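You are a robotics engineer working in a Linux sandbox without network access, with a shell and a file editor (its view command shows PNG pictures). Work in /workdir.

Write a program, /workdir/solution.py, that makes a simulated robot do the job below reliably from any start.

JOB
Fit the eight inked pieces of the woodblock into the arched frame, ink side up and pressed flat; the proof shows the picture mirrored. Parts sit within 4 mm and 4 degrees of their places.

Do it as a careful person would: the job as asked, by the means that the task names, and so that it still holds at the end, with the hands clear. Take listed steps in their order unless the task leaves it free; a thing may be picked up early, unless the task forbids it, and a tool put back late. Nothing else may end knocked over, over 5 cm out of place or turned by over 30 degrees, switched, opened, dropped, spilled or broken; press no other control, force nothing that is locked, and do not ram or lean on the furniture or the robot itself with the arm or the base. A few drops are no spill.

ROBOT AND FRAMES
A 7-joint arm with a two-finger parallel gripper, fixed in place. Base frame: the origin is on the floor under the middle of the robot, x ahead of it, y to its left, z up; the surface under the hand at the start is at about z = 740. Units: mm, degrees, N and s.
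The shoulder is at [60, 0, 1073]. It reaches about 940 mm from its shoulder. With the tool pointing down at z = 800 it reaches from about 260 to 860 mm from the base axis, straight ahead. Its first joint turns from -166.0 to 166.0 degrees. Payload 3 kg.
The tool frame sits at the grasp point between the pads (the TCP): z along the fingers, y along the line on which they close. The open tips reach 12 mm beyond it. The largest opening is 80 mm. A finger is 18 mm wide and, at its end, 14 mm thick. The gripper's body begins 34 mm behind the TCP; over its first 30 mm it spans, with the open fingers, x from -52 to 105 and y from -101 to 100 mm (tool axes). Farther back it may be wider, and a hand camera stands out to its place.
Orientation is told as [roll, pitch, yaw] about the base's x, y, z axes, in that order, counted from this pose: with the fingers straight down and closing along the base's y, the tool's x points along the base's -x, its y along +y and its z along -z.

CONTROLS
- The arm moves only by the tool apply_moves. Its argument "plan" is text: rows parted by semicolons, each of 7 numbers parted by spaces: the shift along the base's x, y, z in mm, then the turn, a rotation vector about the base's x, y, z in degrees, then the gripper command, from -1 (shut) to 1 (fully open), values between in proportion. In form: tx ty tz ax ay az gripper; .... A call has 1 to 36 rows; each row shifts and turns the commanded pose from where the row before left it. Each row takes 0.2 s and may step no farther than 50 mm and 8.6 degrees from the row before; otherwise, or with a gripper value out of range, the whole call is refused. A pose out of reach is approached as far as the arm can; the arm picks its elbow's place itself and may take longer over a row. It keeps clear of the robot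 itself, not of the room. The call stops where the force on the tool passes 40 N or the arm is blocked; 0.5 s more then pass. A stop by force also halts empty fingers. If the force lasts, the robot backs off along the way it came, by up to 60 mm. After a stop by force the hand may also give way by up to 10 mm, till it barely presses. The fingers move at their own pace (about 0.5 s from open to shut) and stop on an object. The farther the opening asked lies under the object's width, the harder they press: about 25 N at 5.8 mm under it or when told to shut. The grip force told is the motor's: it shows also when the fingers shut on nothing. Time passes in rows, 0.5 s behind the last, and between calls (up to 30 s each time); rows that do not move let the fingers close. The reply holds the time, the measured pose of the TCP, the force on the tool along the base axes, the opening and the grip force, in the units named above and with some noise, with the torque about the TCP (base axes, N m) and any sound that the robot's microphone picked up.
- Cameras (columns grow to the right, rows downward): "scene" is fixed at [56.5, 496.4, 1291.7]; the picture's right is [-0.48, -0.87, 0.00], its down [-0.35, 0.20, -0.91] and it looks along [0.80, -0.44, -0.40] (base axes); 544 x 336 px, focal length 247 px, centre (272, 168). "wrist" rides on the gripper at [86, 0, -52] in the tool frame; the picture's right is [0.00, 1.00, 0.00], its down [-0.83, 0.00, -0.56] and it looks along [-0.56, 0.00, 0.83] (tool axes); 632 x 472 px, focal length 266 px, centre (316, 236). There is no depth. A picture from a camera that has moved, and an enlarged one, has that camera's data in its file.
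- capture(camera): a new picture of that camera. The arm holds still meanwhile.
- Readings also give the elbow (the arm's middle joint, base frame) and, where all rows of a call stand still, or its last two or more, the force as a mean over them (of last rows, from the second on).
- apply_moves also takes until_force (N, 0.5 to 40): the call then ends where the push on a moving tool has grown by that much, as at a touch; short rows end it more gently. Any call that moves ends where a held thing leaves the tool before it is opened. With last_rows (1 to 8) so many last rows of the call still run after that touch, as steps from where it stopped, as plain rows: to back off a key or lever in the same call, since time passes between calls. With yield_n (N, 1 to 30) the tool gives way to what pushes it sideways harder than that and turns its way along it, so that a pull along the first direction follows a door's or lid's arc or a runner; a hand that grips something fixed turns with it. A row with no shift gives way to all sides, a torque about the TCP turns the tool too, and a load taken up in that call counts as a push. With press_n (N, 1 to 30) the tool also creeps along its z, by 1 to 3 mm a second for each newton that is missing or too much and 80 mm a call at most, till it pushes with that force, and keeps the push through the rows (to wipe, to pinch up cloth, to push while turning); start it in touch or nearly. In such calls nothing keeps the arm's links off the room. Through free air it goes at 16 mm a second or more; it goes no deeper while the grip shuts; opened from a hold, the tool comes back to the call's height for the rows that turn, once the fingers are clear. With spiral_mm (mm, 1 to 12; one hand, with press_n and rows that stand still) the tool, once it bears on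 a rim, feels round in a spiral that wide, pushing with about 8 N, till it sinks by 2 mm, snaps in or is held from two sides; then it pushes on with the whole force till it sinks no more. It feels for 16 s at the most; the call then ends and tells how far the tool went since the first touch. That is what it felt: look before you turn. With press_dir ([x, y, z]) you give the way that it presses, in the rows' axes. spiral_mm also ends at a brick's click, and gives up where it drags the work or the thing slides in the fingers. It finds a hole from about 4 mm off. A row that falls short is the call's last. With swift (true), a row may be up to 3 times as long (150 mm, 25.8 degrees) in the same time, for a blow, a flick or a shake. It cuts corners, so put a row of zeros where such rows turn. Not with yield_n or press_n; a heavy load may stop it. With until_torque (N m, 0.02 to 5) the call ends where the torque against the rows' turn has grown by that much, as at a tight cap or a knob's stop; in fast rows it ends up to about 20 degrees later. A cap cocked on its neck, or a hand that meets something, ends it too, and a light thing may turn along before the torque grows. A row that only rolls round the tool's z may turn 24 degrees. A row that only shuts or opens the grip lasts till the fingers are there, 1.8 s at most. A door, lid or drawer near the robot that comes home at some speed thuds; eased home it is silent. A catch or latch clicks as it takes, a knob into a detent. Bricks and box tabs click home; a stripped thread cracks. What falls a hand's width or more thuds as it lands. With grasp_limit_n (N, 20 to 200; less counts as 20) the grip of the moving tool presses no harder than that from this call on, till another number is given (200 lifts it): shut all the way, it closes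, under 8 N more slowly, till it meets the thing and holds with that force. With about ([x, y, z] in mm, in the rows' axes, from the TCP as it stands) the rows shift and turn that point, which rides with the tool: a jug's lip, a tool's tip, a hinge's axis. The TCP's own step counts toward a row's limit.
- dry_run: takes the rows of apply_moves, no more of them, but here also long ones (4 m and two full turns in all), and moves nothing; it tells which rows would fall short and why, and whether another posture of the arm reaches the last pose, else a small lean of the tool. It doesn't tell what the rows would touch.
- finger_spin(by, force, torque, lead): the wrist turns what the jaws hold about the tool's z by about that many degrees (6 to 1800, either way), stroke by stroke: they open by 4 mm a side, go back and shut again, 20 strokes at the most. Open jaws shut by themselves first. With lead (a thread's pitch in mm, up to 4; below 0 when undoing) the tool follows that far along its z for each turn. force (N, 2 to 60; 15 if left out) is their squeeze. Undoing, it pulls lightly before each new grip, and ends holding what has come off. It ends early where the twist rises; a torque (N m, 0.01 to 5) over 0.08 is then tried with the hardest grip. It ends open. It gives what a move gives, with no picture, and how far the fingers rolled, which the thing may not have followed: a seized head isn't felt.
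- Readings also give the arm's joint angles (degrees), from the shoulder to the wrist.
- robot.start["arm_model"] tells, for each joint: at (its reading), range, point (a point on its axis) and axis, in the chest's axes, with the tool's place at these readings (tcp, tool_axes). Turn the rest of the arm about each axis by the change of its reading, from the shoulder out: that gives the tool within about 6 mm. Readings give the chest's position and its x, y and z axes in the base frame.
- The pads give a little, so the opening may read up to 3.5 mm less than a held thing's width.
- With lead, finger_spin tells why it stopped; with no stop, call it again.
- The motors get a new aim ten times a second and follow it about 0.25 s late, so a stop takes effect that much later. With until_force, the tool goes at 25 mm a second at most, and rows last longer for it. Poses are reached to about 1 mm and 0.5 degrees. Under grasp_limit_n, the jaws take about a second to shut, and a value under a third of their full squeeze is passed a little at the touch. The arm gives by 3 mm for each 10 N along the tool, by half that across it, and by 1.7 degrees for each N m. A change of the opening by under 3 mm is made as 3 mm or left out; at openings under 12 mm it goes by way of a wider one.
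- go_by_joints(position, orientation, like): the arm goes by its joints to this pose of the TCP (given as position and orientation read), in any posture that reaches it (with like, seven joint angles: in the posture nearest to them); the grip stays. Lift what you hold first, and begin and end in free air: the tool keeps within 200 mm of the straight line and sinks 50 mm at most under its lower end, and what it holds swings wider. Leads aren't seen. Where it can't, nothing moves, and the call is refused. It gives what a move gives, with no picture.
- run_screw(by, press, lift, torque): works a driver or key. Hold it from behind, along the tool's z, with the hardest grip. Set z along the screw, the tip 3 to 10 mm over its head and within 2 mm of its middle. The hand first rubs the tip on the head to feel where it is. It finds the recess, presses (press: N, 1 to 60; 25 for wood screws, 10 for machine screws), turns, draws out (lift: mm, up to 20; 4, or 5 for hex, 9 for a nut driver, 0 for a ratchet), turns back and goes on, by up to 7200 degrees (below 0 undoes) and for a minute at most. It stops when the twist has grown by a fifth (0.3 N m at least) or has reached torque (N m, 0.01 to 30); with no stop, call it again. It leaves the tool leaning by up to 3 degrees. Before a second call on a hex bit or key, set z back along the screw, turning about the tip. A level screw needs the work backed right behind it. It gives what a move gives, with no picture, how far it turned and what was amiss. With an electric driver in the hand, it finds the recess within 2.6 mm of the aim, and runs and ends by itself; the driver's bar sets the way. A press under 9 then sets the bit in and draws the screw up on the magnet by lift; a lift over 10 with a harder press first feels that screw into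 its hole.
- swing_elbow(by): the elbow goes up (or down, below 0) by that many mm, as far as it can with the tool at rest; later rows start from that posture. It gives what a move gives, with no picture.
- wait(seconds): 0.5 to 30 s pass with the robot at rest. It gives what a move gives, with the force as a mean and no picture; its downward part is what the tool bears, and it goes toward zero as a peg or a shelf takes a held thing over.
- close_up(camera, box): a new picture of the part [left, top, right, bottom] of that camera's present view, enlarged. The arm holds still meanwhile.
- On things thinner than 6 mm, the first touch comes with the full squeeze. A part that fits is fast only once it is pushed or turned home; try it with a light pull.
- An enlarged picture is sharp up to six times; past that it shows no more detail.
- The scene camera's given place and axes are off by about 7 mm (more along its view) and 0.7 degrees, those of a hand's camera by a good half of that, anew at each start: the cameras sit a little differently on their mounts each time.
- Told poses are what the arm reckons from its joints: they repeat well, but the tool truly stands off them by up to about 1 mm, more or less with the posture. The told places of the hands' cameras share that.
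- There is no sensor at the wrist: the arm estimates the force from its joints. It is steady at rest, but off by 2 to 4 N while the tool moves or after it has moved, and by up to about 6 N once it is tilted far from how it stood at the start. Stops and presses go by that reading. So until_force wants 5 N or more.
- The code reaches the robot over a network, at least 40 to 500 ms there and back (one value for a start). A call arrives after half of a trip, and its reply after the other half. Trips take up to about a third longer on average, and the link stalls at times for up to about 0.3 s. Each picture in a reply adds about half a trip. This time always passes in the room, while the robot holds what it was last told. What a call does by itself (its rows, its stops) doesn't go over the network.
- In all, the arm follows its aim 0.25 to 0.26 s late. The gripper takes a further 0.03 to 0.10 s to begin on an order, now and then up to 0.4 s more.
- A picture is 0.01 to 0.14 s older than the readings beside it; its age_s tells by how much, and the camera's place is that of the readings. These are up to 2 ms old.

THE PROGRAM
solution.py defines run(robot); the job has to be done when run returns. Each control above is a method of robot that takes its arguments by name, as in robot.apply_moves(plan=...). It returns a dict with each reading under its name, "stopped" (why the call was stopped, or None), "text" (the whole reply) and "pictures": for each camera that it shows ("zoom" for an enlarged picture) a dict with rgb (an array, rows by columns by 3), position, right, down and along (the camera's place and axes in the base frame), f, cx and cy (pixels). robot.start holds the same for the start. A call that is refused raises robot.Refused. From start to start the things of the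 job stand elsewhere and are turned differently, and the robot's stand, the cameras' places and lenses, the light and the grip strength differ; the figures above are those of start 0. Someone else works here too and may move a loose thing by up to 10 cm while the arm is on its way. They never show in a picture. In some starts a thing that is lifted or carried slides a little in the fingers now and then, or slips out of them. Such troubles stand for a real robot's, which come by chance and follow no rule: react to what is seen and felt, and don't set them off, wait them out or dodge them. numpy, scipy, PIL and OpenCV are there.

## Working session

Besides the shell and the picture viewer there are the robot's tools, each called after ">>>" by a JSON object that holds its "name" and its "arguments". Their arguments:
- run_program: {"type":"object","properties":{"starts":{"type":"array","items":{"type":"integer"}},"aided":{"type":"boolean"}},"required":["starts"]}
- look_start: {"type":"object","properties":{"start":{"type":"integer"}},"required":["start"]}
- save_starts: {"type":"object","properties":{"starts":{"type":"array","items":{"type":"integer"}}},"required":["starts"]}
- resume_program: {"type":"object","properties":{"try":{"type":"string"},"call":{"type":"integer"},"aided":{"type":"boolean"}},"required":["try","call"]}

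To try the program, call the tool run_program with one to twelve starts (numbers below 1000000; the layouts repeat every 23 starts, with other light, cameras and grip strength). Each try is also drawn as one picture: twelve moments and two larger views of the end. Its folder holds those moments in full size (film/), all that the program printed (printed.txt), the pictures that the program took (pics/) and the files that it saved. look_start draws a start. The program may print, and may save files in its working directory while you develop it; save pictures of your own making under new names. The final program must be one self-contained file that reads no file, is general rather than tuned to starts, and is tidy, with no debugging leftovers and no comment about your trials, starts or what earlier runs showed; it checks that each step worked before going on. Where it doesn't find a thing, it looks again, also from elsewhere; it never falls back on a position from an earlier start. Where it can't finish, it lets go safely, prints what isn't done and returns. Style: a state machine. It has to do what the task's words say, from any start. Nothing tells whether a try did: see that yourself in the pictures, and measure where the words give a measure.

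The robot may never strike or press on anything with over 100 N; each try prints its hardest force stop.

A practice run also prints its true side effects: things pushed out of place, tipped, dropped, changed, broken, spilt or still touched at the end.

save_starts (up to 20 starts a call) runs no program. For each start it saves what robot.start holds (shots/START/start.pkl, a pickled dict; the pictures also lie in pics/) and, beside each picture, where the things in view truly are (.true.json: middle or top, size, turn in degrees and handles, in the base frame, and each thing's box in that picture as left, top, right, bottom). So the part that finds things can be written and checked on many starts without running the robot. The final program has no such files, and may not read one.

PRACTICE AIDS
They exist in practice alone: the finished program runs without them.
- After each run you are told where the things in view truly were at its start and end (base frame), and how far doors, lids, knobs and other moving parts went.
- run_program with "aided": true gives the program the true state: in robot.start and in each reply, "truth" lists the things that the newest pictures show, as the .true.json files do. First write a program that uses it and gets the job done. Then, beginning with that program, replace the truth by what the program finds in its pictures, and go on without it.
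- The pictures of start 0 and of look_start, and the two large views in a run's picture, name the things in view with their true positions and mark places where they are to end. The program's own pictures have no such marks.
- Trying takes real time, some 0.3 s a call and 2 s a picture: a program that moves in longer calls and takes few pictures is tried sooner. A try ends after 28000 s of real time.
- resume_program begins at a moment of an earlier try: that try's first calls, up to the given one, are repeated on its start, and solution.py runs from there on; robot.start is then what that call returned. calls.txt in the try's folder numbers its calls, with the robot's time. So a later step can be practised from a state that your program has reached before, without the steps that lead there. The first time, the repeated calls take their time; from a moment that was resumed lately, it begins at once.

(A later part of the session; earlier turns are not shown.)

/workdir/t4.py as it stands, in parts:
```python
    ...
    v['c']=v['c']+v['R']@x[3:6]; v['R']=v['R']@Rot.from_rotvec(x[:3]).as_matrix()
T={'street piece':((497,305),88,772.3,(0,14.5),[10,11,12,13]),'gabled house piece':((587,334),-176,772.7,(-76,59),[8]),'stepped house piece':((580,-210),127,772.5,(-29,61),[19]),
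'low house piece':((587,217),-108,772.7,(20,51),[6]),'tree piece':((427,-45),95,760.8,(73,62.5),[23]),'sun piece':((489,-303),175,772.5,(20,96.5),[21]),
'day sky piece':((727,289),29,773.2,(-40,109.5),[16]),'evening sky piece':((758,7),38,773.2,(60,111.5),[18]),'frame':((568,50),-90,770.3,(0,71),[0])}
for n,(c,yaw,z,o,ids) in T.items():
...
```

View /workdir/v/a.png

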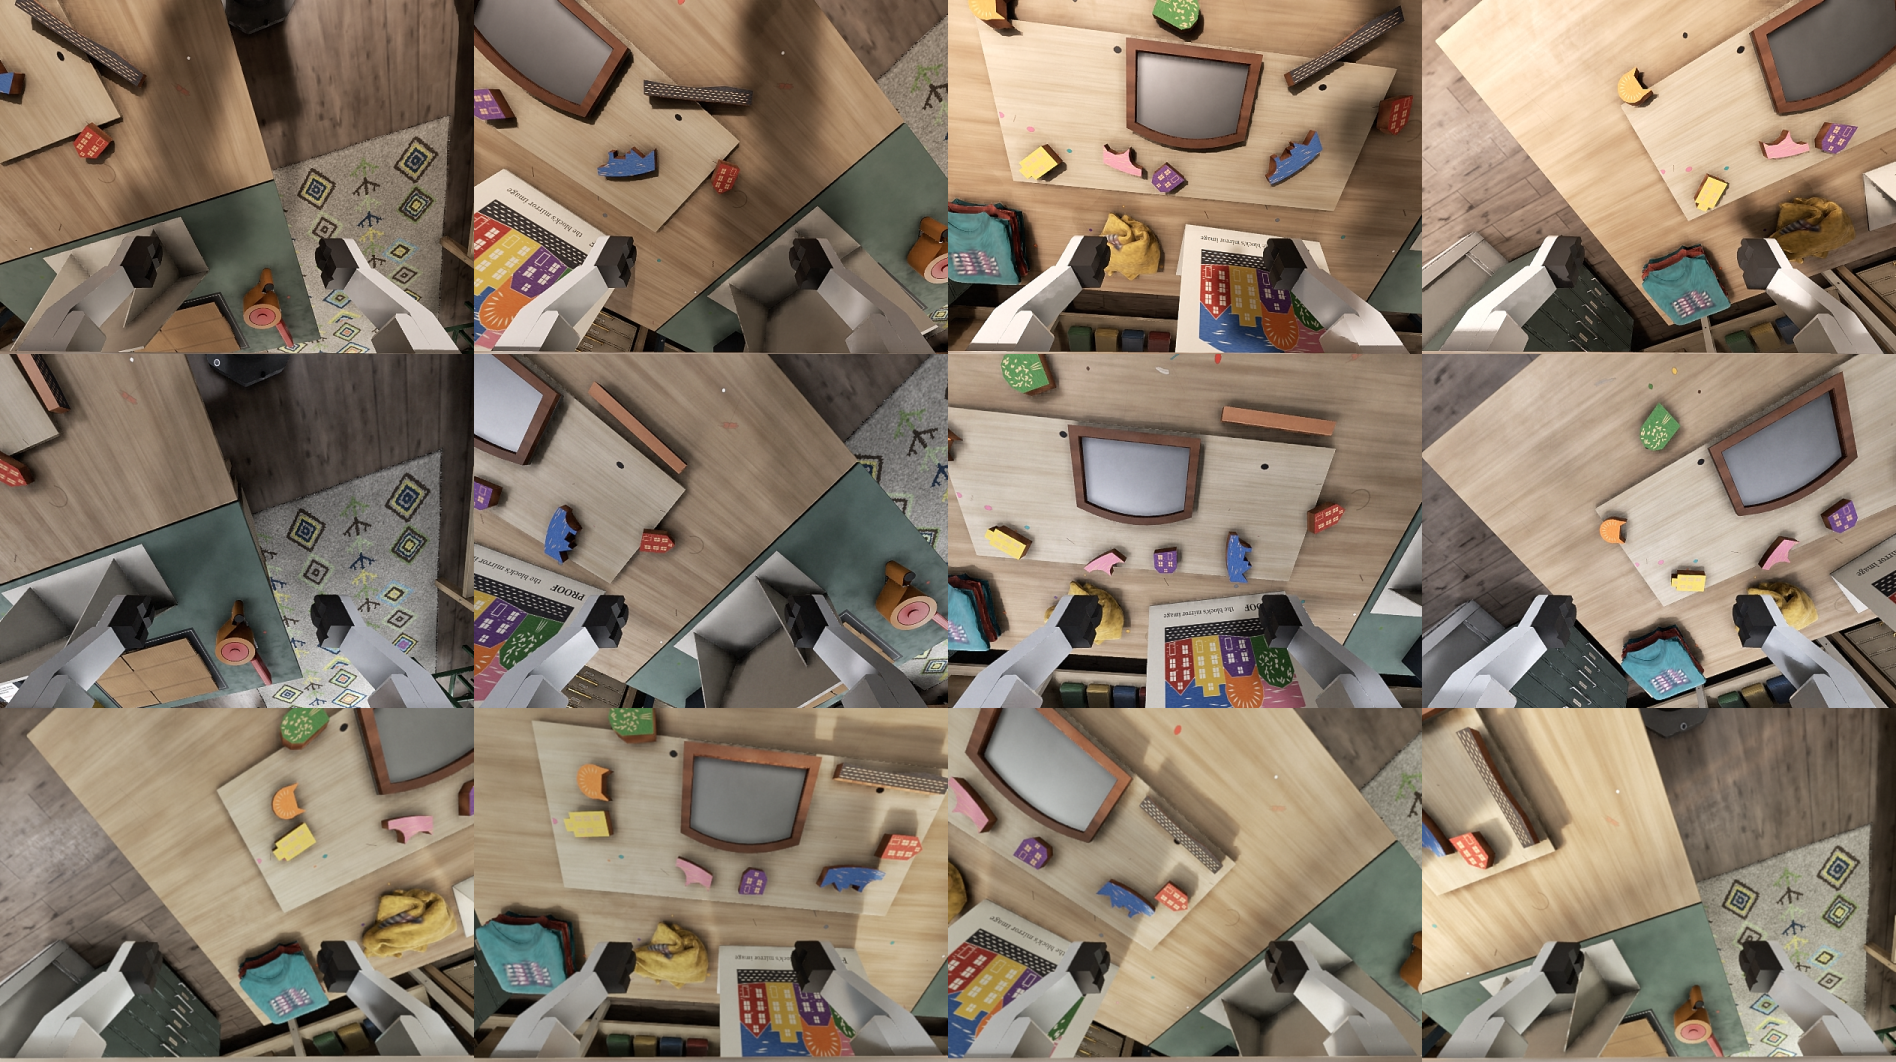

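View /workdir/v/b.png

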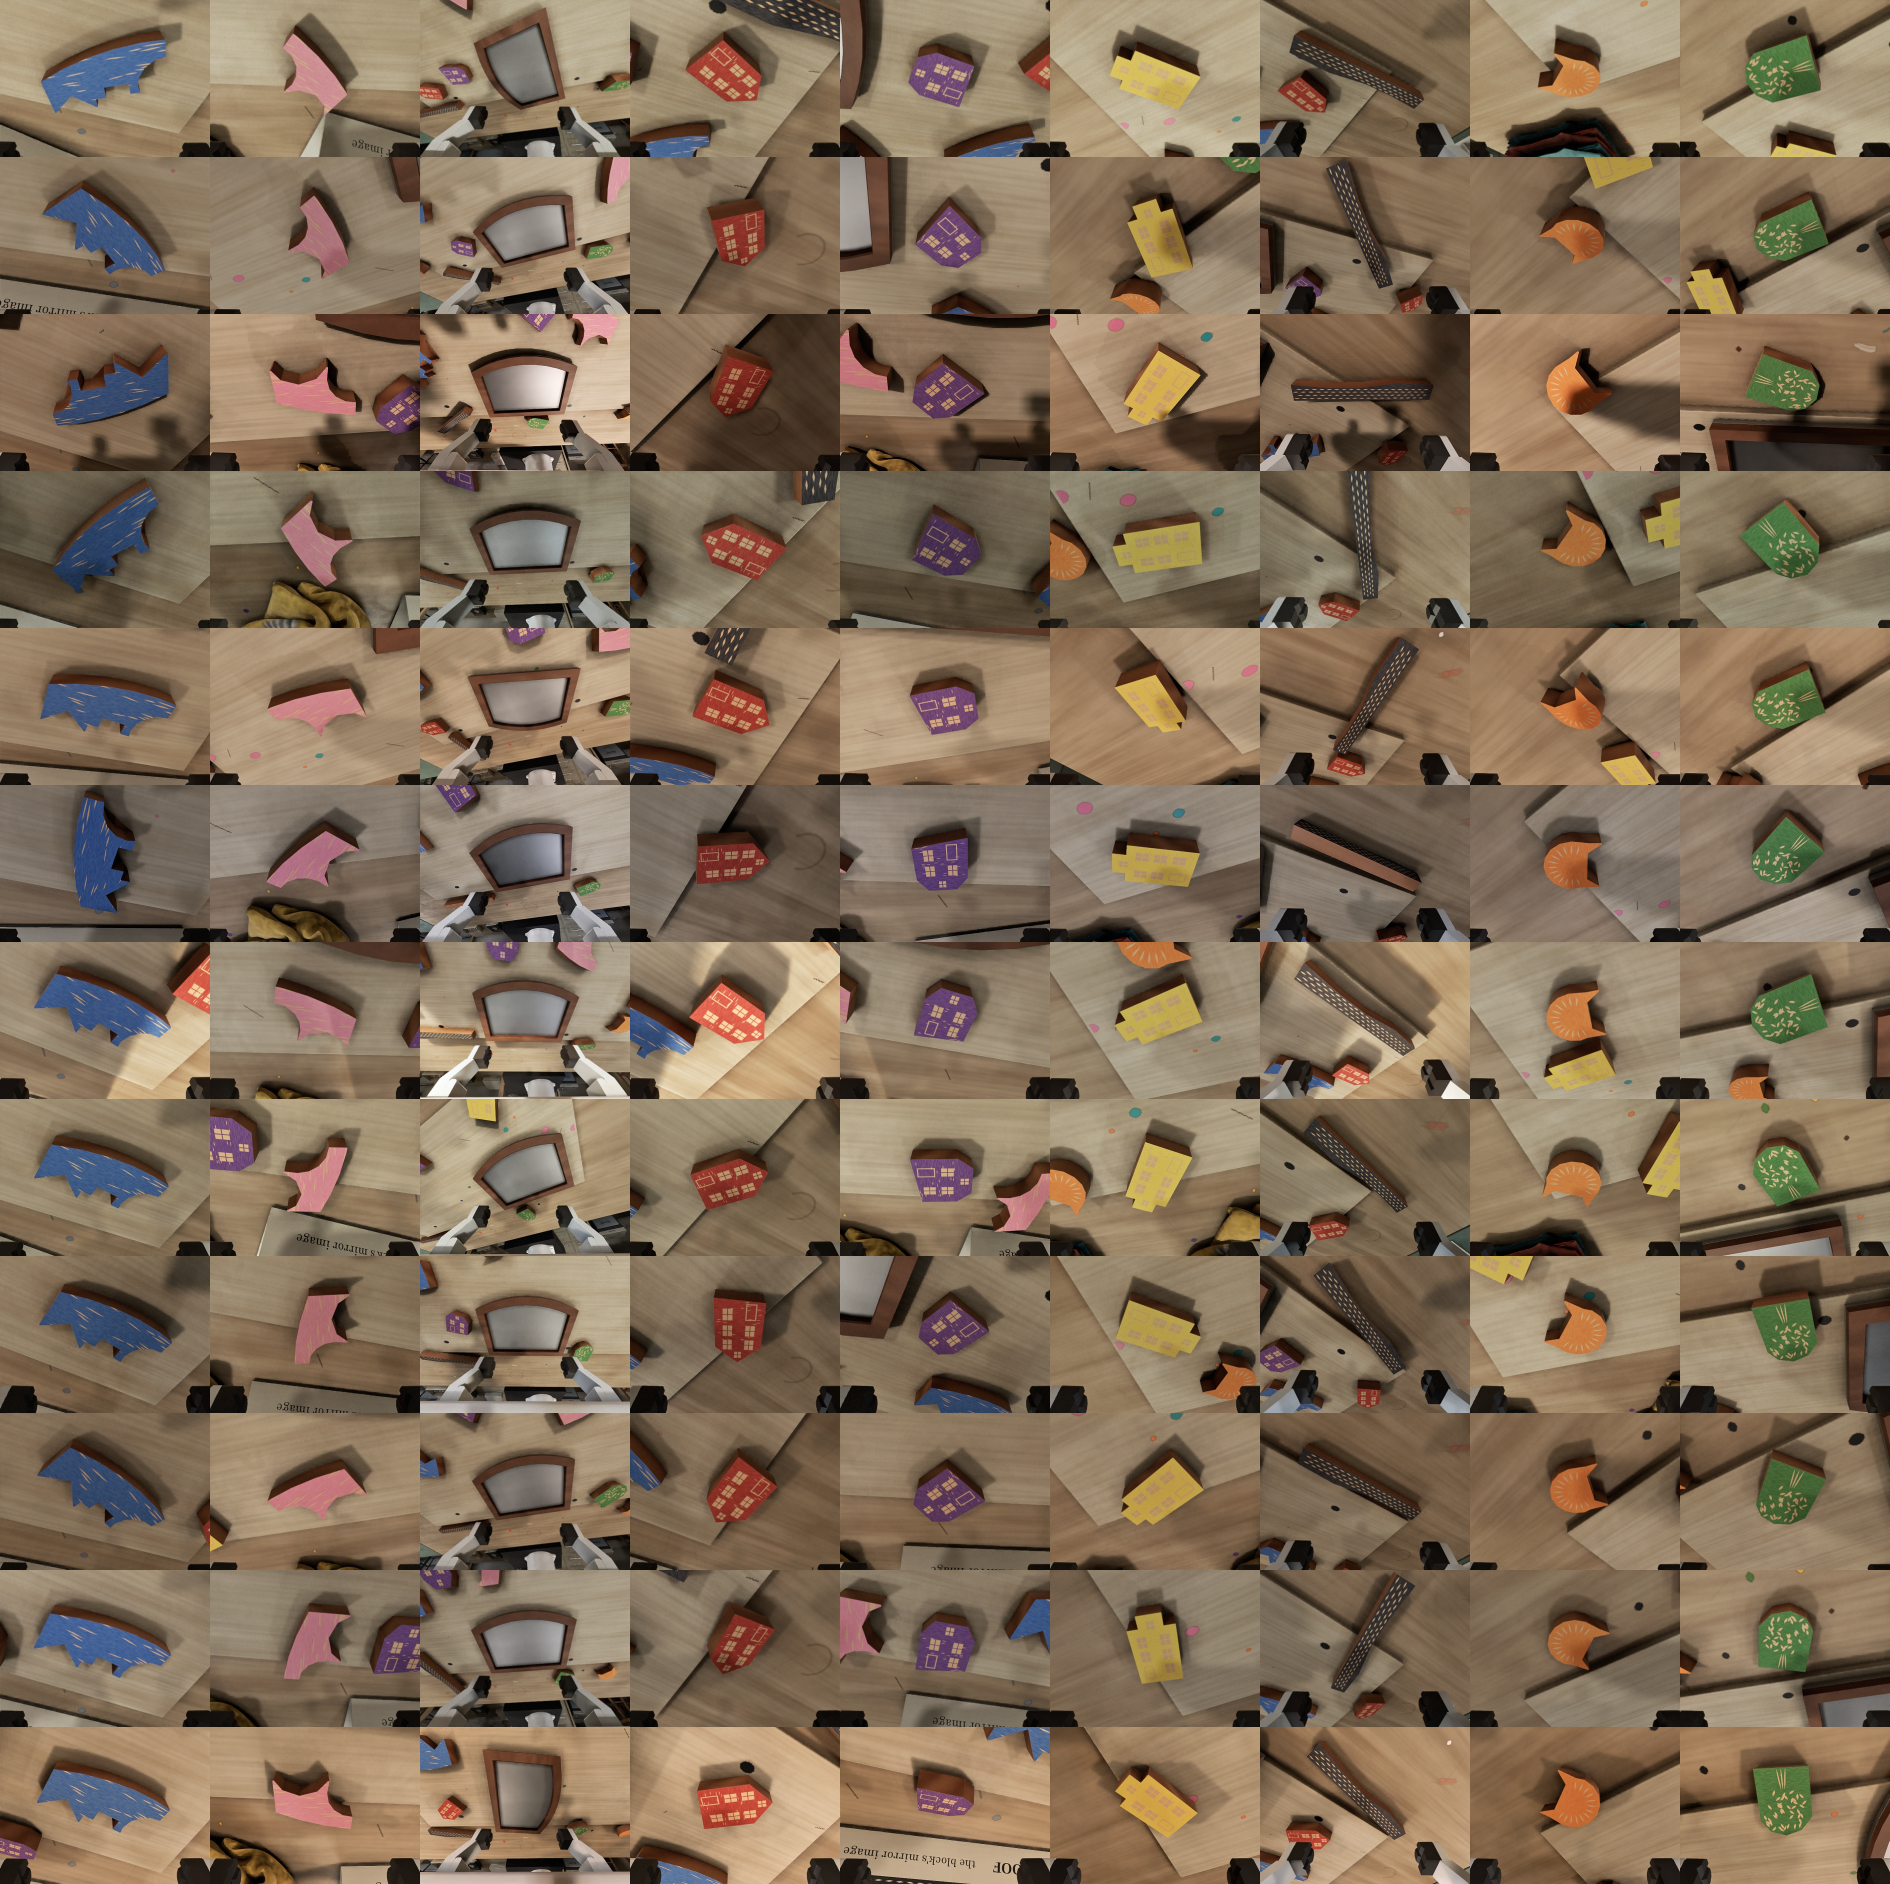

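```bash
mkdir -p /workdir/src; cd /workdir/src; cat > p1_model.py <<'E'
"""Fits the eight inked pieces of the woodblock into their arched frame.

The hand camera finds the frame and the pieces by their outlines. Each piece is
taken near its top, measured again in the fingers, lowered into its place,
pressed flat and checked. Units: mm, degrees, N. Poses are 4 x 4 matrices in the
robot's base frame.
"""
from dataclasses import dataclass

import cv2
import numpy as np
from scipy import ndimage, optimize
from scipy.spatial.transform import Rotation

# ------------------------------------------------------------------ the block

# The block as seen from its ink side (the proof, mirrored), counter-clockwise.
ARCH = [(x, 142 - 22 * (x / 100) ** 2) for x in range(100, -101, -25)]
DISC = [(20 + 28 * np.cos(a), 96 + 28 * np.sin(a)) for a in np.linspace(0, np.pi, 9)]
BORDER = [(-100, 0), (100, 0), *ARCH]
OUTLINES = {
    "street": [(-100, 0), (100, 0), (100, 26), (46, 29), (-6, 21), (-52, 21), (-100, 25)],
    "gabled house": [(-100, 25), (-52, 21), (-52, 76), (-76, 97), (-100, 76)],
    "tree": [(46, 29), (100, 26), (100, 80), (91, 93), (75, 99), (58, 94), (46, 80)],
    "stepped house": [(-52, 21), (-6, 21), (-6, 88), (-17, 88), (-17, 101), (-41, 101),
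                      (-41, 88), (-52, 88)],
    "low house": [(-6, 21), (46, 29), (46, 66), (35, 81), (5, 81), (-6, 66)],
    "day sky": [(-100, 77.8), (-97.94, 77.8), (-76, 97), (-54.06, 77.8), (-52, 77.8), (-52, 88),
                (-41, 88), (-41, 101), (-17, 101), (-17, 88), (-6, 88), *DISC[:3:-1],
                (20, 140.9), *ARCH[4:]],
    "evening sky": [(46.33, 82.6), (48.23, 82.6), (58, 94), (75, 99), (91, 93), (98.2, 82.6),
                    (100, 82.6), *ARCH[:4], (20, 140.9), *DISC[4::-1]],
    "sun": [(-6, 68.7), (-4.02, 68.7), (5, 81), (35, 81), (44.02, 68.7), (46, 68.7), (46, 80),
            *DISC, (-6, 88)],
}
PLAY = 0.3              # each part is cut this far back from the lines above
THICKNESS = 22.0
CHAMFER = 1.5           # round the pieces' undersides and the frame's mouth
RIM_WIDTH = 18.0
FRAME_HEIGHT = 20.0
POCKET_DEPTH = 10.0

# ------------------------------------------------------------------- geometry

UP = np.array([0.0, 0.0, 1.0])


def unit(v):
    return v / np.maximum(np.linalg.norm(v, axis=-1, keepdims=True), 1e-12)


def pose_of(position=(0, 0, 0), rotation=np.eye(3)):
    pose = np.eye(4)
    pose[:3, :3], pose[:3, 3] = rotation, position
    return pose


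def turn(axis, degrees):
    return Rotation.from_rotvec(unit(np.asarray(axis, float)) * degrees, degrees=True).as_matrix()


def inverse(pose):
    return pose_of(-pose[:3, :3].T @ pose[:3, 3], pose[:3, :3].T)


def apply(pose, points):
    return points @ pose[:3, :3].T + pose[:3, 3]


def shifted(pose, by):
    return pose_of(pose[:3, 3] + by, pose[:3, :3])


def step_between(a, b):
    """The shift and the rotation vector (degrees) that lead from pose a to pose b."""
    spin = Rotation.from_matrix(b[:3, :3] @ a[:3, :3].T).as_rotvec(degrees=True)
    return np.r_[b[:3, 3] - a[:3, 3], spin]


def stepped(pose, step):
    spin = Rotation.from_rotvec(step[3:], degrees=True).as_matrix()
    return pose_of(pose[:3, 3] + step[:3], spin @ pose[:3, :3])


def distance(a, b):
    """How far two poses lie apart: (mm, degrees)."""
    step = step_between(a, b)
    return np.linalg.norm(step[:3]), np.linalg.norm(step[3:])


def tilt_of(pose):
    return np.degrees(np.arccos(np.clip(pose[2, 2], -1, 1)))


def heading_of(pose):
    return np.degrees(np.arctan2(pose[1, 0] - pose[0, 1], pose[0, 0] + pose[1, 1]))


def wrapped(degrees, lowest=-180.0):
    return (degrees - lowest) % 360 + lowest


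def at_height(points, z):
    return np.column_stack([points, np.broadcast_to(z, len(points))])


def edge_normals(polygon):
    along = unit(np.roll(polygon, -1, 0) - polygon)
    return np.column_stack([along[:, 1], -along[:, 0]])


def grown(polygon, by):
    after = edge_normals(polygon)
    before = np.roll(after, 1, 0)
    return polygon + by * (before + after) / (1 + (before * after).sum(1))[:, None]


def along_outline(polygon, spacing, margin=0.0):
    """Evenly spread points of a polygon's outline, with their outward normals."""
    points, normals = [], []
    for a, b, normal in zip(polygon, np.roll(polygon, -1, 0), edge_normals(polygon)):
        length = np.linalg.norm(b - a)
        if length > 2 * margin:
            s = np.linspace(margin, length - margin, int(length / spacing) + 2) / length
            points.append(a + s[:, None] * (b - a))
            normals.append(np.tile(normal, (len(s), 1)))
    return np.vstack(points), np.vstack(normals)


def cross2(a, b):
    return a[..., 0] * b[..., 1] - a[..., 1] * b[..., 0]


def signed_distance(polygon, points):
    """Distance of points from a polygon's outline, negative inside."""
    edge = np.roll(polygon, -1, 0) - polygon
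    rel = points[:, None] - polygon
    s = np.clip((rel * edge).sum(2) / (edge * edge).sum(1), 0, 1)
    gap = np.linalg.norm(rel - s[..., None] * edge, axis=2).min(1)
    spans = (rel[..., 1] >= 0) != (rel[..., 1] >= edge[:, 1])
    crossings = (spans & ((cross2(edge, rel) > 0) == (edge[:, 1] > 0))).sum(1)
    return np.where(crossings % 2 == 1, -gap, gap)


def moments_of(shape):
    """Area, centroid and covariance of a polygon or of a mask."""
    m = cv2.moments(shape.astype(np.float32))
    covariance = np.array([[m["mu20"], m["mu11"]], [m["mu11"], m["mu02"]]]) / m["m00"]
    return m["m00"], np.array([m["m10"], m["m01"]]) / m["m00"], covariance


class Prism:
    """A polygon, perhaps with a hole, that reaches from z = -height up to z = 0."""

    def __init__(self, outline, height, hole=None):
        self.outline, self.height, self.hole = np.asarray(outline, float), height, hole
        self.radius = np.linalg.norm(self.outline, axis=1).max()

    def plan_distance(self, points):
        gap = signed_distance(self.outline, points)
        return gap if self.hole is None else np.maximum(gap, -signed_distance(self.hole, points))

    def clearance(self, points):
        """About how far points lie from the solid, negative inside."""
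        above = np.maximum(points[:, 2], -self.height - points[:, 2])
        return np.maximum(self.plan_distance(points[:, :2]), above)

    def hides(self, eye, points):
        """Which lines of sight from the eye to the points pass through the solid."""
        ray = points - eye
        dz = np.where(abs(ray[:, 2]) < 1e-9, 1e-9, ray[:, 2])
        t = np.sort([-eye[2] / dz, (-self.height - eye[2]) / dz], axis=0)
        first, last = np.maximum(t[0], 0), np.minimum(t[1], 1 - 1 / np.linalg.norm(ray, axis=1))
        start = eye[:2] + ray[:, :2] * first[:, None]
        span = (ray[:, :2] * (last - first)[:, None])[:, None]
        hidden = self.plan_distance(start) < 0
        for loop in (self.outline, self.hole):
            if loop is not None:
                edge, rel = np.roll(loop, -1, 0) - loop, loop - start[:, None]
                det = cross2(span, edge) + 1e-12
                a, b = cross2(rel, edge) / det, cross2(rel, span) / det
                hidden |= ((a > 0) & (a < 1) & (b > 0) & (b < 1)).any(1)
        return hidden & (last > first)


class Shape(Prism):
    """A prism with sample points on the edges that a camera can find.

    Each edge point has the normals of the two faces that meet there. A "main"
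    edge lies between colours that differ well, so it can be found from far off.
    """

    def __init__(self, outline, height, hole=None):
        super().__init__(outline, height, hole)
        self.points, self.tangents, self.face_a, self.face_b = (np.zeros((0, 3)) for _ in range(4))
        self.main, self.inked = np.zeros(0, bool), np.zeros(0, bool)

    def add_edges(self, points, tangents, face_a, face_b, main=False, inked=False):
        for name, rows in (("points", points), ("tangents", tangents),
                           ("face_a", face_a), ("face_b", face_b)):
            rows = np.broadcast_to(rows, points.shape)
            setattr(self, name, np.vstack([getattr(self, name), rows]))
        self.main = np.r_[self.main, np.full(len(points), main)]
        self.inked = np.r_[self.inked, np.full(len(points), inked)]

    def add_ring(self, polygon, z, face_a, face_b, spacing, **kind):
        """An edge round a polygon; the faces' normals are given as (outward, upward)."""
        points, normals = along_outline(polygon, spacing, margin=1.2)
        faces = [unit(at_height(normals * out, up)) for out, up in (face_a, face_b)]
        self.add_edges(at_height(points, z), np.cross(UP, at_height(normals, 0)), *faces, **kind)


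def piece_shape(lines):
    """The shape of a piece about its centroid, and that centroid's place in the frame."""
    outline = grown(np.array(lines, float), -PLAY)
    centre = moments_of(outline)[1]
    shape = Shape(outline - centre, THICKNESS)
    shape.add_ring(shape.outline, 0, (0, 1), (1, 0), 1.5, main=True, inked=True)
    shape.add_ring(shape.outline, CHAMFER - THICKNESS, (1, 0), (1, -1), 4)
    shape.add_ring(grown(shape.outline, -CHAMFER), -THICKNESS, (1, -1), (0, -1), 4)
    normals = at_height(edge_normals(shape.outline), 0)
    heights = np.linspace(4 - THICKNESS, -2, 5)
    for corner, before, after in zip(shape.outline, np.roll(normals, 1, 0), normals):
        if cross2(before, after) > 0:
            shape.add_edges(at_height(np.tile(corner, (5, 1)), heights), UP, before, after)
    shape.home = pose_of([*(centre - FRAME_MIDDLE), THICKNESS - POCKET_DEPTH])
    return shape


def frame_shape():
    border = np.array(BORDER, float) - FRAME_MIDDLE
    shape = Shape(grown(border, RIM_WIDTH), FRAME_HEIGHT, hole=grown(border, PLAY))
    shape.add_ring(shape.outline, 0, (0, 1), (1, 0), 3, main=True)
    shape.add_ring(shape.outline, -FRAME_HEIGHT, (1, 0), (0, -1), 3, main=True)
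    shape.add_ring(grown(shape.hole, CHAMFER), 0, (0, 1), (-1, 1), 4)
    shape.add_ring(shape.hole, -CHAMFER, (-1, 1), (-1, 0), 4)
    return shape


FRAME_MIDDLE = np.array([0.0, 71.0])
FRAME = frame_shape()
PIECES = {name: piece_shape(lines) for name, lines in OUTLINES.items()}

E
cat > p2_fit.py <<'E'
# ------------------------------------------------------- pictures and fitting

FINGER_WIDTH, FINGER_THICKNESS, FINGER_TIP = 18.0, 14.0, 12.0
PALM = -34.0            # the gripper's body begins here on the tool's z


def hand_solids(tool, opening):
    """The fingers and the palm, a little enlarged, as (prism, pose) pairs."""
    finger = np.array([(-1, 14), (-1, -14), (8, -45), (42, -45), (38, -28), (18, -6), (16, 14)])
    finger = finger + (opening / 2, 0)
    sideways = np.array([[0, 0, 1], [1, 0, 0], [0, 1, 0]])
    solids = [(Prism(finger * (side, 1), 26), tool @ pose_of([13, 0, 0], sideways))
              for side in (1, -1)]
    palm = Prism([(-52, -101), (34, -101), (34, 101), (-52, 101)], 60)
    return solids + [(palm, tool @ pose_of([0, 0, PALM + 3]))]


def log_colour(rgb):
    """Redness, yellowness and brightness, each as a logarithm."""
    r, g, b = np.moveaxis(np.log(np.maximum(rgb, 0) + 8), -1, 0)
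    return np.stack([r - g, g - b, (r + g + b) / 3], -1)


class View:
    """A picture of the hand camera, with the pose of the tool that took it."""

    def __init__(self, picture, tool, mount, opening):
        self.rgb = np.asarray(picture["rgb"], np.float32)
        self.f = picture["f"]
        self.centre = np.array([picture["cx"], picture["cy"]]) - 0.5
        self.size = np.array(self.rgb.shape[1::-1])
        self.tool, self.mount = tool, mount
        self.hand = hand_solids(tool, opening)

    @property
    def pose(self):
        return self.tool @ self.mount

    @property
    def eye(self):
        return self.pose[:3, 3]

    def project(self, points):
        local = apply(inverse(self.pose), points)
        return local[..., :2] / np.maximum(local[..., 2:], 1) * self.f + self.centre

    def rays(self, pixels):
        return unit(at_height((pixels - self.centre) / self.f, 1)) @ self.pose[:3, :3].T

    def on_level(self, pixels, z):
        rays = self.rays(pixels)
        return self.eye + rays * ((z - self.eye[2]) / np.minimum(rays[:, 2], -0.05))[:, None]

    def sample(self, pixels, image=None):
        image = self.rgb if image is None else image
        return cv2.remap(image, pixels.astype(np.float32), None, cv2.INTER_LINEAR,
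                         borderMode=cv2.BORDER_REPLICATE)

    def sees(self, points, solids=()):
        pixels = self.project(points)
        seen = ((pixels > 3) & (pixels < self.size - 4)).all(1)
        for solid, pose in (*self.hand, *solids):
            back = inverse(pose)
            seen[seen] = ~solid.hides(apply(back, self.eye), apply(back, points[seen]))
        return seen


class EdgeProbe:
    """The edge points of a shape that a view shows, each with a search line across it."""

    def __init__(self, view, shape, pose, solids, main_only=False):
        rotation = pose[:3, :3]
        points = apply(pose, shape.points)
        sight = unit(view.eye - points)
        face_a, face_b = shape.face_a @ rotation.T, shape.face_b @ rotation.T
        a, b = (face_a * sight).sum(1), (face_b * sight).sum(1)
        use = np.where(shape.inked, a > 0.1, a * b < 0) & (shape.main | (not main_only))
        use |= shape.inked & (a < 0) & (b > 0) & (not main_only)
        self.wanted = use.sum()
        use[use] = view.sees(points[use], [(shape, pose), *solids])
        self.view, self.points = view, points[use]
        self.inked, self.main = (shape.inked & (a > 0))[use], shape.main[use]
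        self.pixels = view.project(self.points)
        self.along = unit(view.project(self.points + shape.tangents[use] @ rotation.T * 0.2)
                          - self.pixels)
        self.across = self.along[:, ::-1] * (1, -1)
        outward = np.where(self.inked[:, None], face_b[use], (face_a + face_b)[use])
        side = ((view.project(self.points + outward * 0.2) - self.pixels) * self.across).sum(1)
        self.across *= np.where(side < 0, -1, 1)[:, None]
        self.mm_per_px = apply(inverse(view.pose), self.points)[:, 2] / view.f

    def profiles(self, offsets):
        line = self.pixels[:, None] + self.across[:, None] * offsets[:, None]
        return np.mean([self.view.sample(line + self.along[:, None] * s) for s in (-1, 0, 1)], 0)

    def by_colours(self, reach):
        """Where each line passes from the shape's colours to those around it."""
        s = np.linspace(-1.5, 1.5, 37)
        offsets = s * reach
        cells = (log_colour(self.profiles(offsets)) + (1.0, 1.0, -2)) * (11, 11, 7)
        cells = np.ravel_multi_index(np.moveaxis(cells.astype(int), -1, 0), (28,) * 3, mode="clip")
        shares = []
        for weight in (np.clip(-s, 0, 1), np.clip(s, 0, 1)):
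            counts = np.bincount(cells.ravel(), np.tile(weight, len(cells)), 28 ** 3)
            shares.append(ndimage.gaussian_filter(counts.reshape((28,) * 3), 0.7).ravel()[cells])
        inside = (shares[0] - shares[1]) / (shares[0] + shares[1] + 1e-6)
        gain = ndimage.correlate1d(inside, np.r_[np.ones(6), 0, -np.ones(6)] / 12, axis=1)
        best = (gain - 0.1 * s ** 2)[:, 6:-6].argmax(1) + 6
        return offsets[best], gain[np.arange(len(best)), best] > 0.25

    def by_gradient(self, reach):
        """Where the sharpest change of colour lies on each line, to a fraction of a pixel."""
        offsets = np.arange(-reach - 3, reach + 3.01, 0.5)
        profiles = self.profiles(offsets)
        slope = np.linalg.norm(ndimage.gaussian_filter1d(profiles, 1.4, 1, order=1), axis=2) * 2
        left, middle, right = slope[:, 4:-6], slope[:, 5:-5], slope[:, 6:-4]
        offsets = offsets[5:-5]
        peaks = np.where((middle >= left) & (middle > right), middle, 0)
        best = (peaks * np.exp(-0.5 * (offsets / reach) ** 2)).argmax(1)
        pick = np.arange(len(best)), best
        bend = np.minimum(left[pick] - 2 * middle[pick] + right[pick], -1e-6)
        found = peaks[pick] > 1.5 + 0.025 * profiles.mean((1, 2))
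        return offsets[best] + np.where(found, 0.25 * (left[pick] - right[pick]) / bend, 0), found

    def planes(self, offsets):
        """The normals of the planes through the eye and the edges found."""
        pixels = self.pixels + self.across * offsets[:, None]
        return unit(np.cross(self.view.rays(pixels), self.view.rays(pixels + self.along)))


@dataclass
class Fit:
    pose: np.ndarray
    match: float = 0.0      # the share of the visible main edges that lie on edges of the picture
    seen: float = 0.0       # the share of the edges that nothing hides

    def good(self, match=0.7, seen=0.3):
        return self.match >= match and self.seen >= seen


def fit(parts, pose, views, give, slack, solids=(), anchor=None):
    """Lays a rigid group of (shape, relative pose) parts on the edges in the views.

    The pose may be off by slack mm at first. give tells how far it may leave the
    anchor pose: mm along and degrees about the base's axes.
    """
    anchor = pose if anchor is None else anchor
    stiffness = 1 / np.asarray(give, float) ** 2
    px = np.mean([np.linalg.norm(pose[:3, 3] - view.eye) / view.f for view in views])
    rough = [r for r in slack / px * np.array([1, 1, 0.7, 0.5, 0.35, 0.25, 0.15]) if r > 2.5]

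    def probes(main_only):
        placed = [(shape, pose @ offset) for shape, offset in parts]
        return [EdgeProbe(view, shape, at, [*solids, *placed[:i], *placed[i + 1:]], main_only)
                for view in views for i, (shape, at) in enumerate(placed)]

    for stage, reach in enumerate(rough + [2.5, 2.0, 1.5]):
        is_rough = stage < len(rough)
        rows = []
        for probe in probes(main_only=is_rough):
            if len(probe.points) > 5:
                offsets, found = (probe.by_colours if is_rough else probe.by_gradient)(reach)
                normals = probe.planes(offsets)
                rows.append(np.column_stack([
                    apply(inverse(pose), probe.points), normals, normals @ probe.view.eye,
                    probe.mm_per_px, np.where(probe.main, 1, 0.4)])[found])
        if sum(map(len, rows)) < 15:
            return Fit(pose)
        local, normals, level, scale, trust = np.split(np.vstack(rows), [3, 6, 7, 8], axis=1)
        noise = scale[:, 0] * (0.3 * reach if is_rough else 0.2 * reach)
        for _ in range(5):
            points = apply(pose, local)
            miss = (normals * points).sum(1) - level[:, 0]
            weight = trust[:, 0] / (noise ** 2 + miss ** 2) * 0.5
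            slope = np.hstack([normals, np.radians(np.cross(points - pose[:3, 3], normals))])
            step = np.linalg.solve(slope.T * weight @ slope + np.diag(stiffness),
                                   stiffness * step_between(pose, anchor)
                                   - slope.T @ (weight * miss))
            pose = stepped(pose, step)
    hits, shown, wanted = 0, 0, 0
    for probe in probes(main_only=False):
        wanted += probe.wanted
        if len(probe.points):
            offsets, found = probe.by_gradient(2.5)
            hits += (found & (abs(offsets) < np.maximum(0.8, 0.25 / probe.mm_per_px))).sum()
            shown += len(offsets)
    return Fit(pose, hits / max(shown, 1), shown / max(wanted, 1))


def alone(shape):
    return [(shape, np.eye(4))]

E
cd ..; cat > dev.py <<'E'
import sys,pickle,glob,time
for f in sorted(glob.glob('/workdir/src/p[1-3]_*.py')): exec(compile(open(f).read(),f,'exec'))
np.set_printoptions(precision=2,suppress=True,linewidth=200)
R0=np.diag([-1.,1.,-1.])
MOUNT0=pose_of([86,0,-52],np.array([[0,1,0],[-.827,0,-.5622],[-.5622,0,.827]]).T)
def mkview(pose,pic,mount=MOUNT0):
    Rc=Rotation.from_matrix(np.c_[pic['right'],pic['down'],pic['along']]).as_matrix()
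    return View(pic,pose_of(pose['position'],Rc@MOUNT0[:3,:3].T),mount,pose['gripper_width'])
def truth_pose(t):
    n=t['name']; sh=FRAME if 'frame' in n else PIECES[n[:-6]]
    c=(sh.outline.min(0)+sh.outline.max(0))/2
    return pose_of(t['centre'],turn(UP,t['yaw']))@pose_of([-c[0],-c[1],sh.height/2])
def draw(view,items,scale=1,gain=1.2,solids=()):
    im=cv2.resize(np.clip(view.rgb[:,:,::-1]*gain,0,255).astype('u1'),None,fx=scale,fy=scale,interpolation=cv2.INTER_CUBIC)
    for sh,pose in items:
        pr=EdgeProbe(view,sh,pose,solids)
        if not len(pr.points): continue
        off,found=pr.by_gradient(2.5)
        for p,o,f,mm in zip(pr.pixels,off,found,pr.mm_per_px):
            cv2.circle(im,tuple(np.round((p+.5)*scale-.5).astype(int)),max(1,int(scale*.6)),(0,255,0) if f and abs(o)<max(.8,.25/mm) else (255,0,255),-1)
    return im
def sheet(l,n,name,size=None):
    l=[cv2.resize(i,size,interpolation=cv2.INTER_AREA) if size else i for i in l]
    while len(l)%n: l.append(np.zeros_like(l[0]))
    cv2.imwrite('/workdir/v/'+name,np.vstack([np.hstack(l[i:i+n]) for i in range(0,len(l),n)]))
E
cat > t8.py <<'E'
from dev import *
ims=[];CAL={}
for s in range(12):
    log,T=pickle.load(open(f'runs/007_start{s}/log.pkl','rb'))
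    F=truth_pose(T['arched block frame']); obs=[]
    t0=time.time()
    for tag,po,pic in log:
        if tag!='frame': continue
        v=mkview(po,pic); r=fit(alone(FRAME),F,[v],[10,10,10,2,2,5],8)
        r=fit(alone(FRAME),r.pose,[v],[10,10,10,2,2,5],1)
        obs.append((v,r))
        if s in(2,6): ims.append(draw(v,[(FRAME,r.pose)]))
    X=at_height(FRAME.outline[[0,1,2,6,10]],0)
    def res(x):
        M=MOUNT0@stepped(np.eye(4),x[:6]); Fp=stepped(F,x[6:])
        return np.concatenate([(apply(v.tool@M@inverse(v.pose)@r.pose,X)-apply(Fp,X)).ravel() for v,r in obs])
    sol=optimize.least_squares(res,np.zeros(12))
    CAL[s]=MOUNT0@stepped(np.eye(4),sol.x[:6])
    print(s,np.array([r.match for v,r in obs]),np.array([r.seen for v,r in obs]),sol.x,'rms',sol.fun.reshape(4,-1,3).std((0,1)),round(time.time()-t0,1))
sheet(ims,4,'a.png',(474,354)); pickle.dump(CAL,open('cal.pkl','wb'))
E
python3 t8.py
```

```text
0 [0.75 0.96 0.95 1.  ] [0.81 0.97 0.84 0.9 ] [ 1.64 -2.21 -1.02 -0.69  0.21 -1.79 -0.09 -0.82  1.96  0.46 -0.32  1.11] rms [1.17 1.11 1.05] 0.2
1 [0.96 0.99 0.98 0.6 ] [0.9  0.89 0.88 0.81] [-7.08 -1.48  1.46  0.71  0.84 -0.61  1.51 -0.45  1.77  0.36  0.69  0.48] rms [1.78 1.11 1.27] 0.2
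2 [0.97 0.83 1.   0.75] [0.89 0.92 0.9  0.8 ] [-0.66 -2.03 -1.24 -0.34  0.14 -0.79 -1.51  0.52  0.67 -0.23 -0.31  0.03] rms [1.31 0.97 1.08] 0.2
3 [0.99 0.95 0.92 0.7 ] [0.88 0.9  0.9  0.78] [-1.96 -2.48  9.47 -0.66 -0.09 -0.05 -1.33  0.53 -0.3   0.18 -0.19 -0.63] rms [1.04 0.64 0.82] 0.2
4 [0.97 1.   0.99 0.75] [0.85 0.83 0.9  0.84] [-0.93 -1.6  -1.82  0.38 -0.39 -0.41  0.9  -0.15  0.17 -0.    0.16  0.37] rms [0.81 0.62 0.71] 0.2
5 [0.87 0.95 0.97 0.91] [0.88 0.9  0.9  0.81] [ 0.69 -1.11  0.1  -0.21  0.45 -0.35  0.74 -0.54  1.44  0.07 -0.18 -0.08] rms [0.23 0.3  0.18] 0.2
6 [0.99 0.94 0.99 0.93] [0.9  0.94 0.9  0.81] [ 0.41  2.39  0.76 -0.26 -0.35  0.77  0.08 -0.6   0.15  0.   -0.07 -0.24] rms [0.21 0.25 0.39] 0.2
7 [0.85 1.   0.99 0.94] [0.9  0.93 0.88 0.81] [ 2.76 -0.31 -1.55  0.78  0.09  0.6  -0.48  1.73 -2.58 -0.48  0.03 -0.73] rms [1.01 1.05 0.77] 0.2
8 [0.99 0.97 0.97 0.93] [0.9  0.94 0.9  0.81] [-2.37  3.42 -5.24  0.06 -0.51  0.29 -0.21  0.02 -0.13 -0.08  0.04 -0.29] rms [0.14 0.13 0.18] 0.2
9 [0.99 0.98 1.   0.93] [0.9  0.88 0.9  0.81] [-2.04 -6.13 -2.65 -0.47 -0.04 -0.77  0.39 -0.14  1.58  0.2   0.02  0.38] rms [0.24 0.23 0.35] 0.2
10 [0.97 0.96 0.99 0.91] [0.88 0.91 0.9  0.81] [-0.2  -0.91 -0.97 -0.19  0.    0.08  0.26  0.28 -0.07  0.03  0.03 -0.34] rms [0.28 0.19 0.26] 0.2
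11 [1.   0.99 0.64 0.98] [0.84 0.95 0.81 0.9 ] [-1.1   2.72 -4.18  0.41  0.29  0.36 -0.24 -0.81 -2.54  0.47 -0.45 -0.57] rms [0.78 1.54 1.17] 0.2
```

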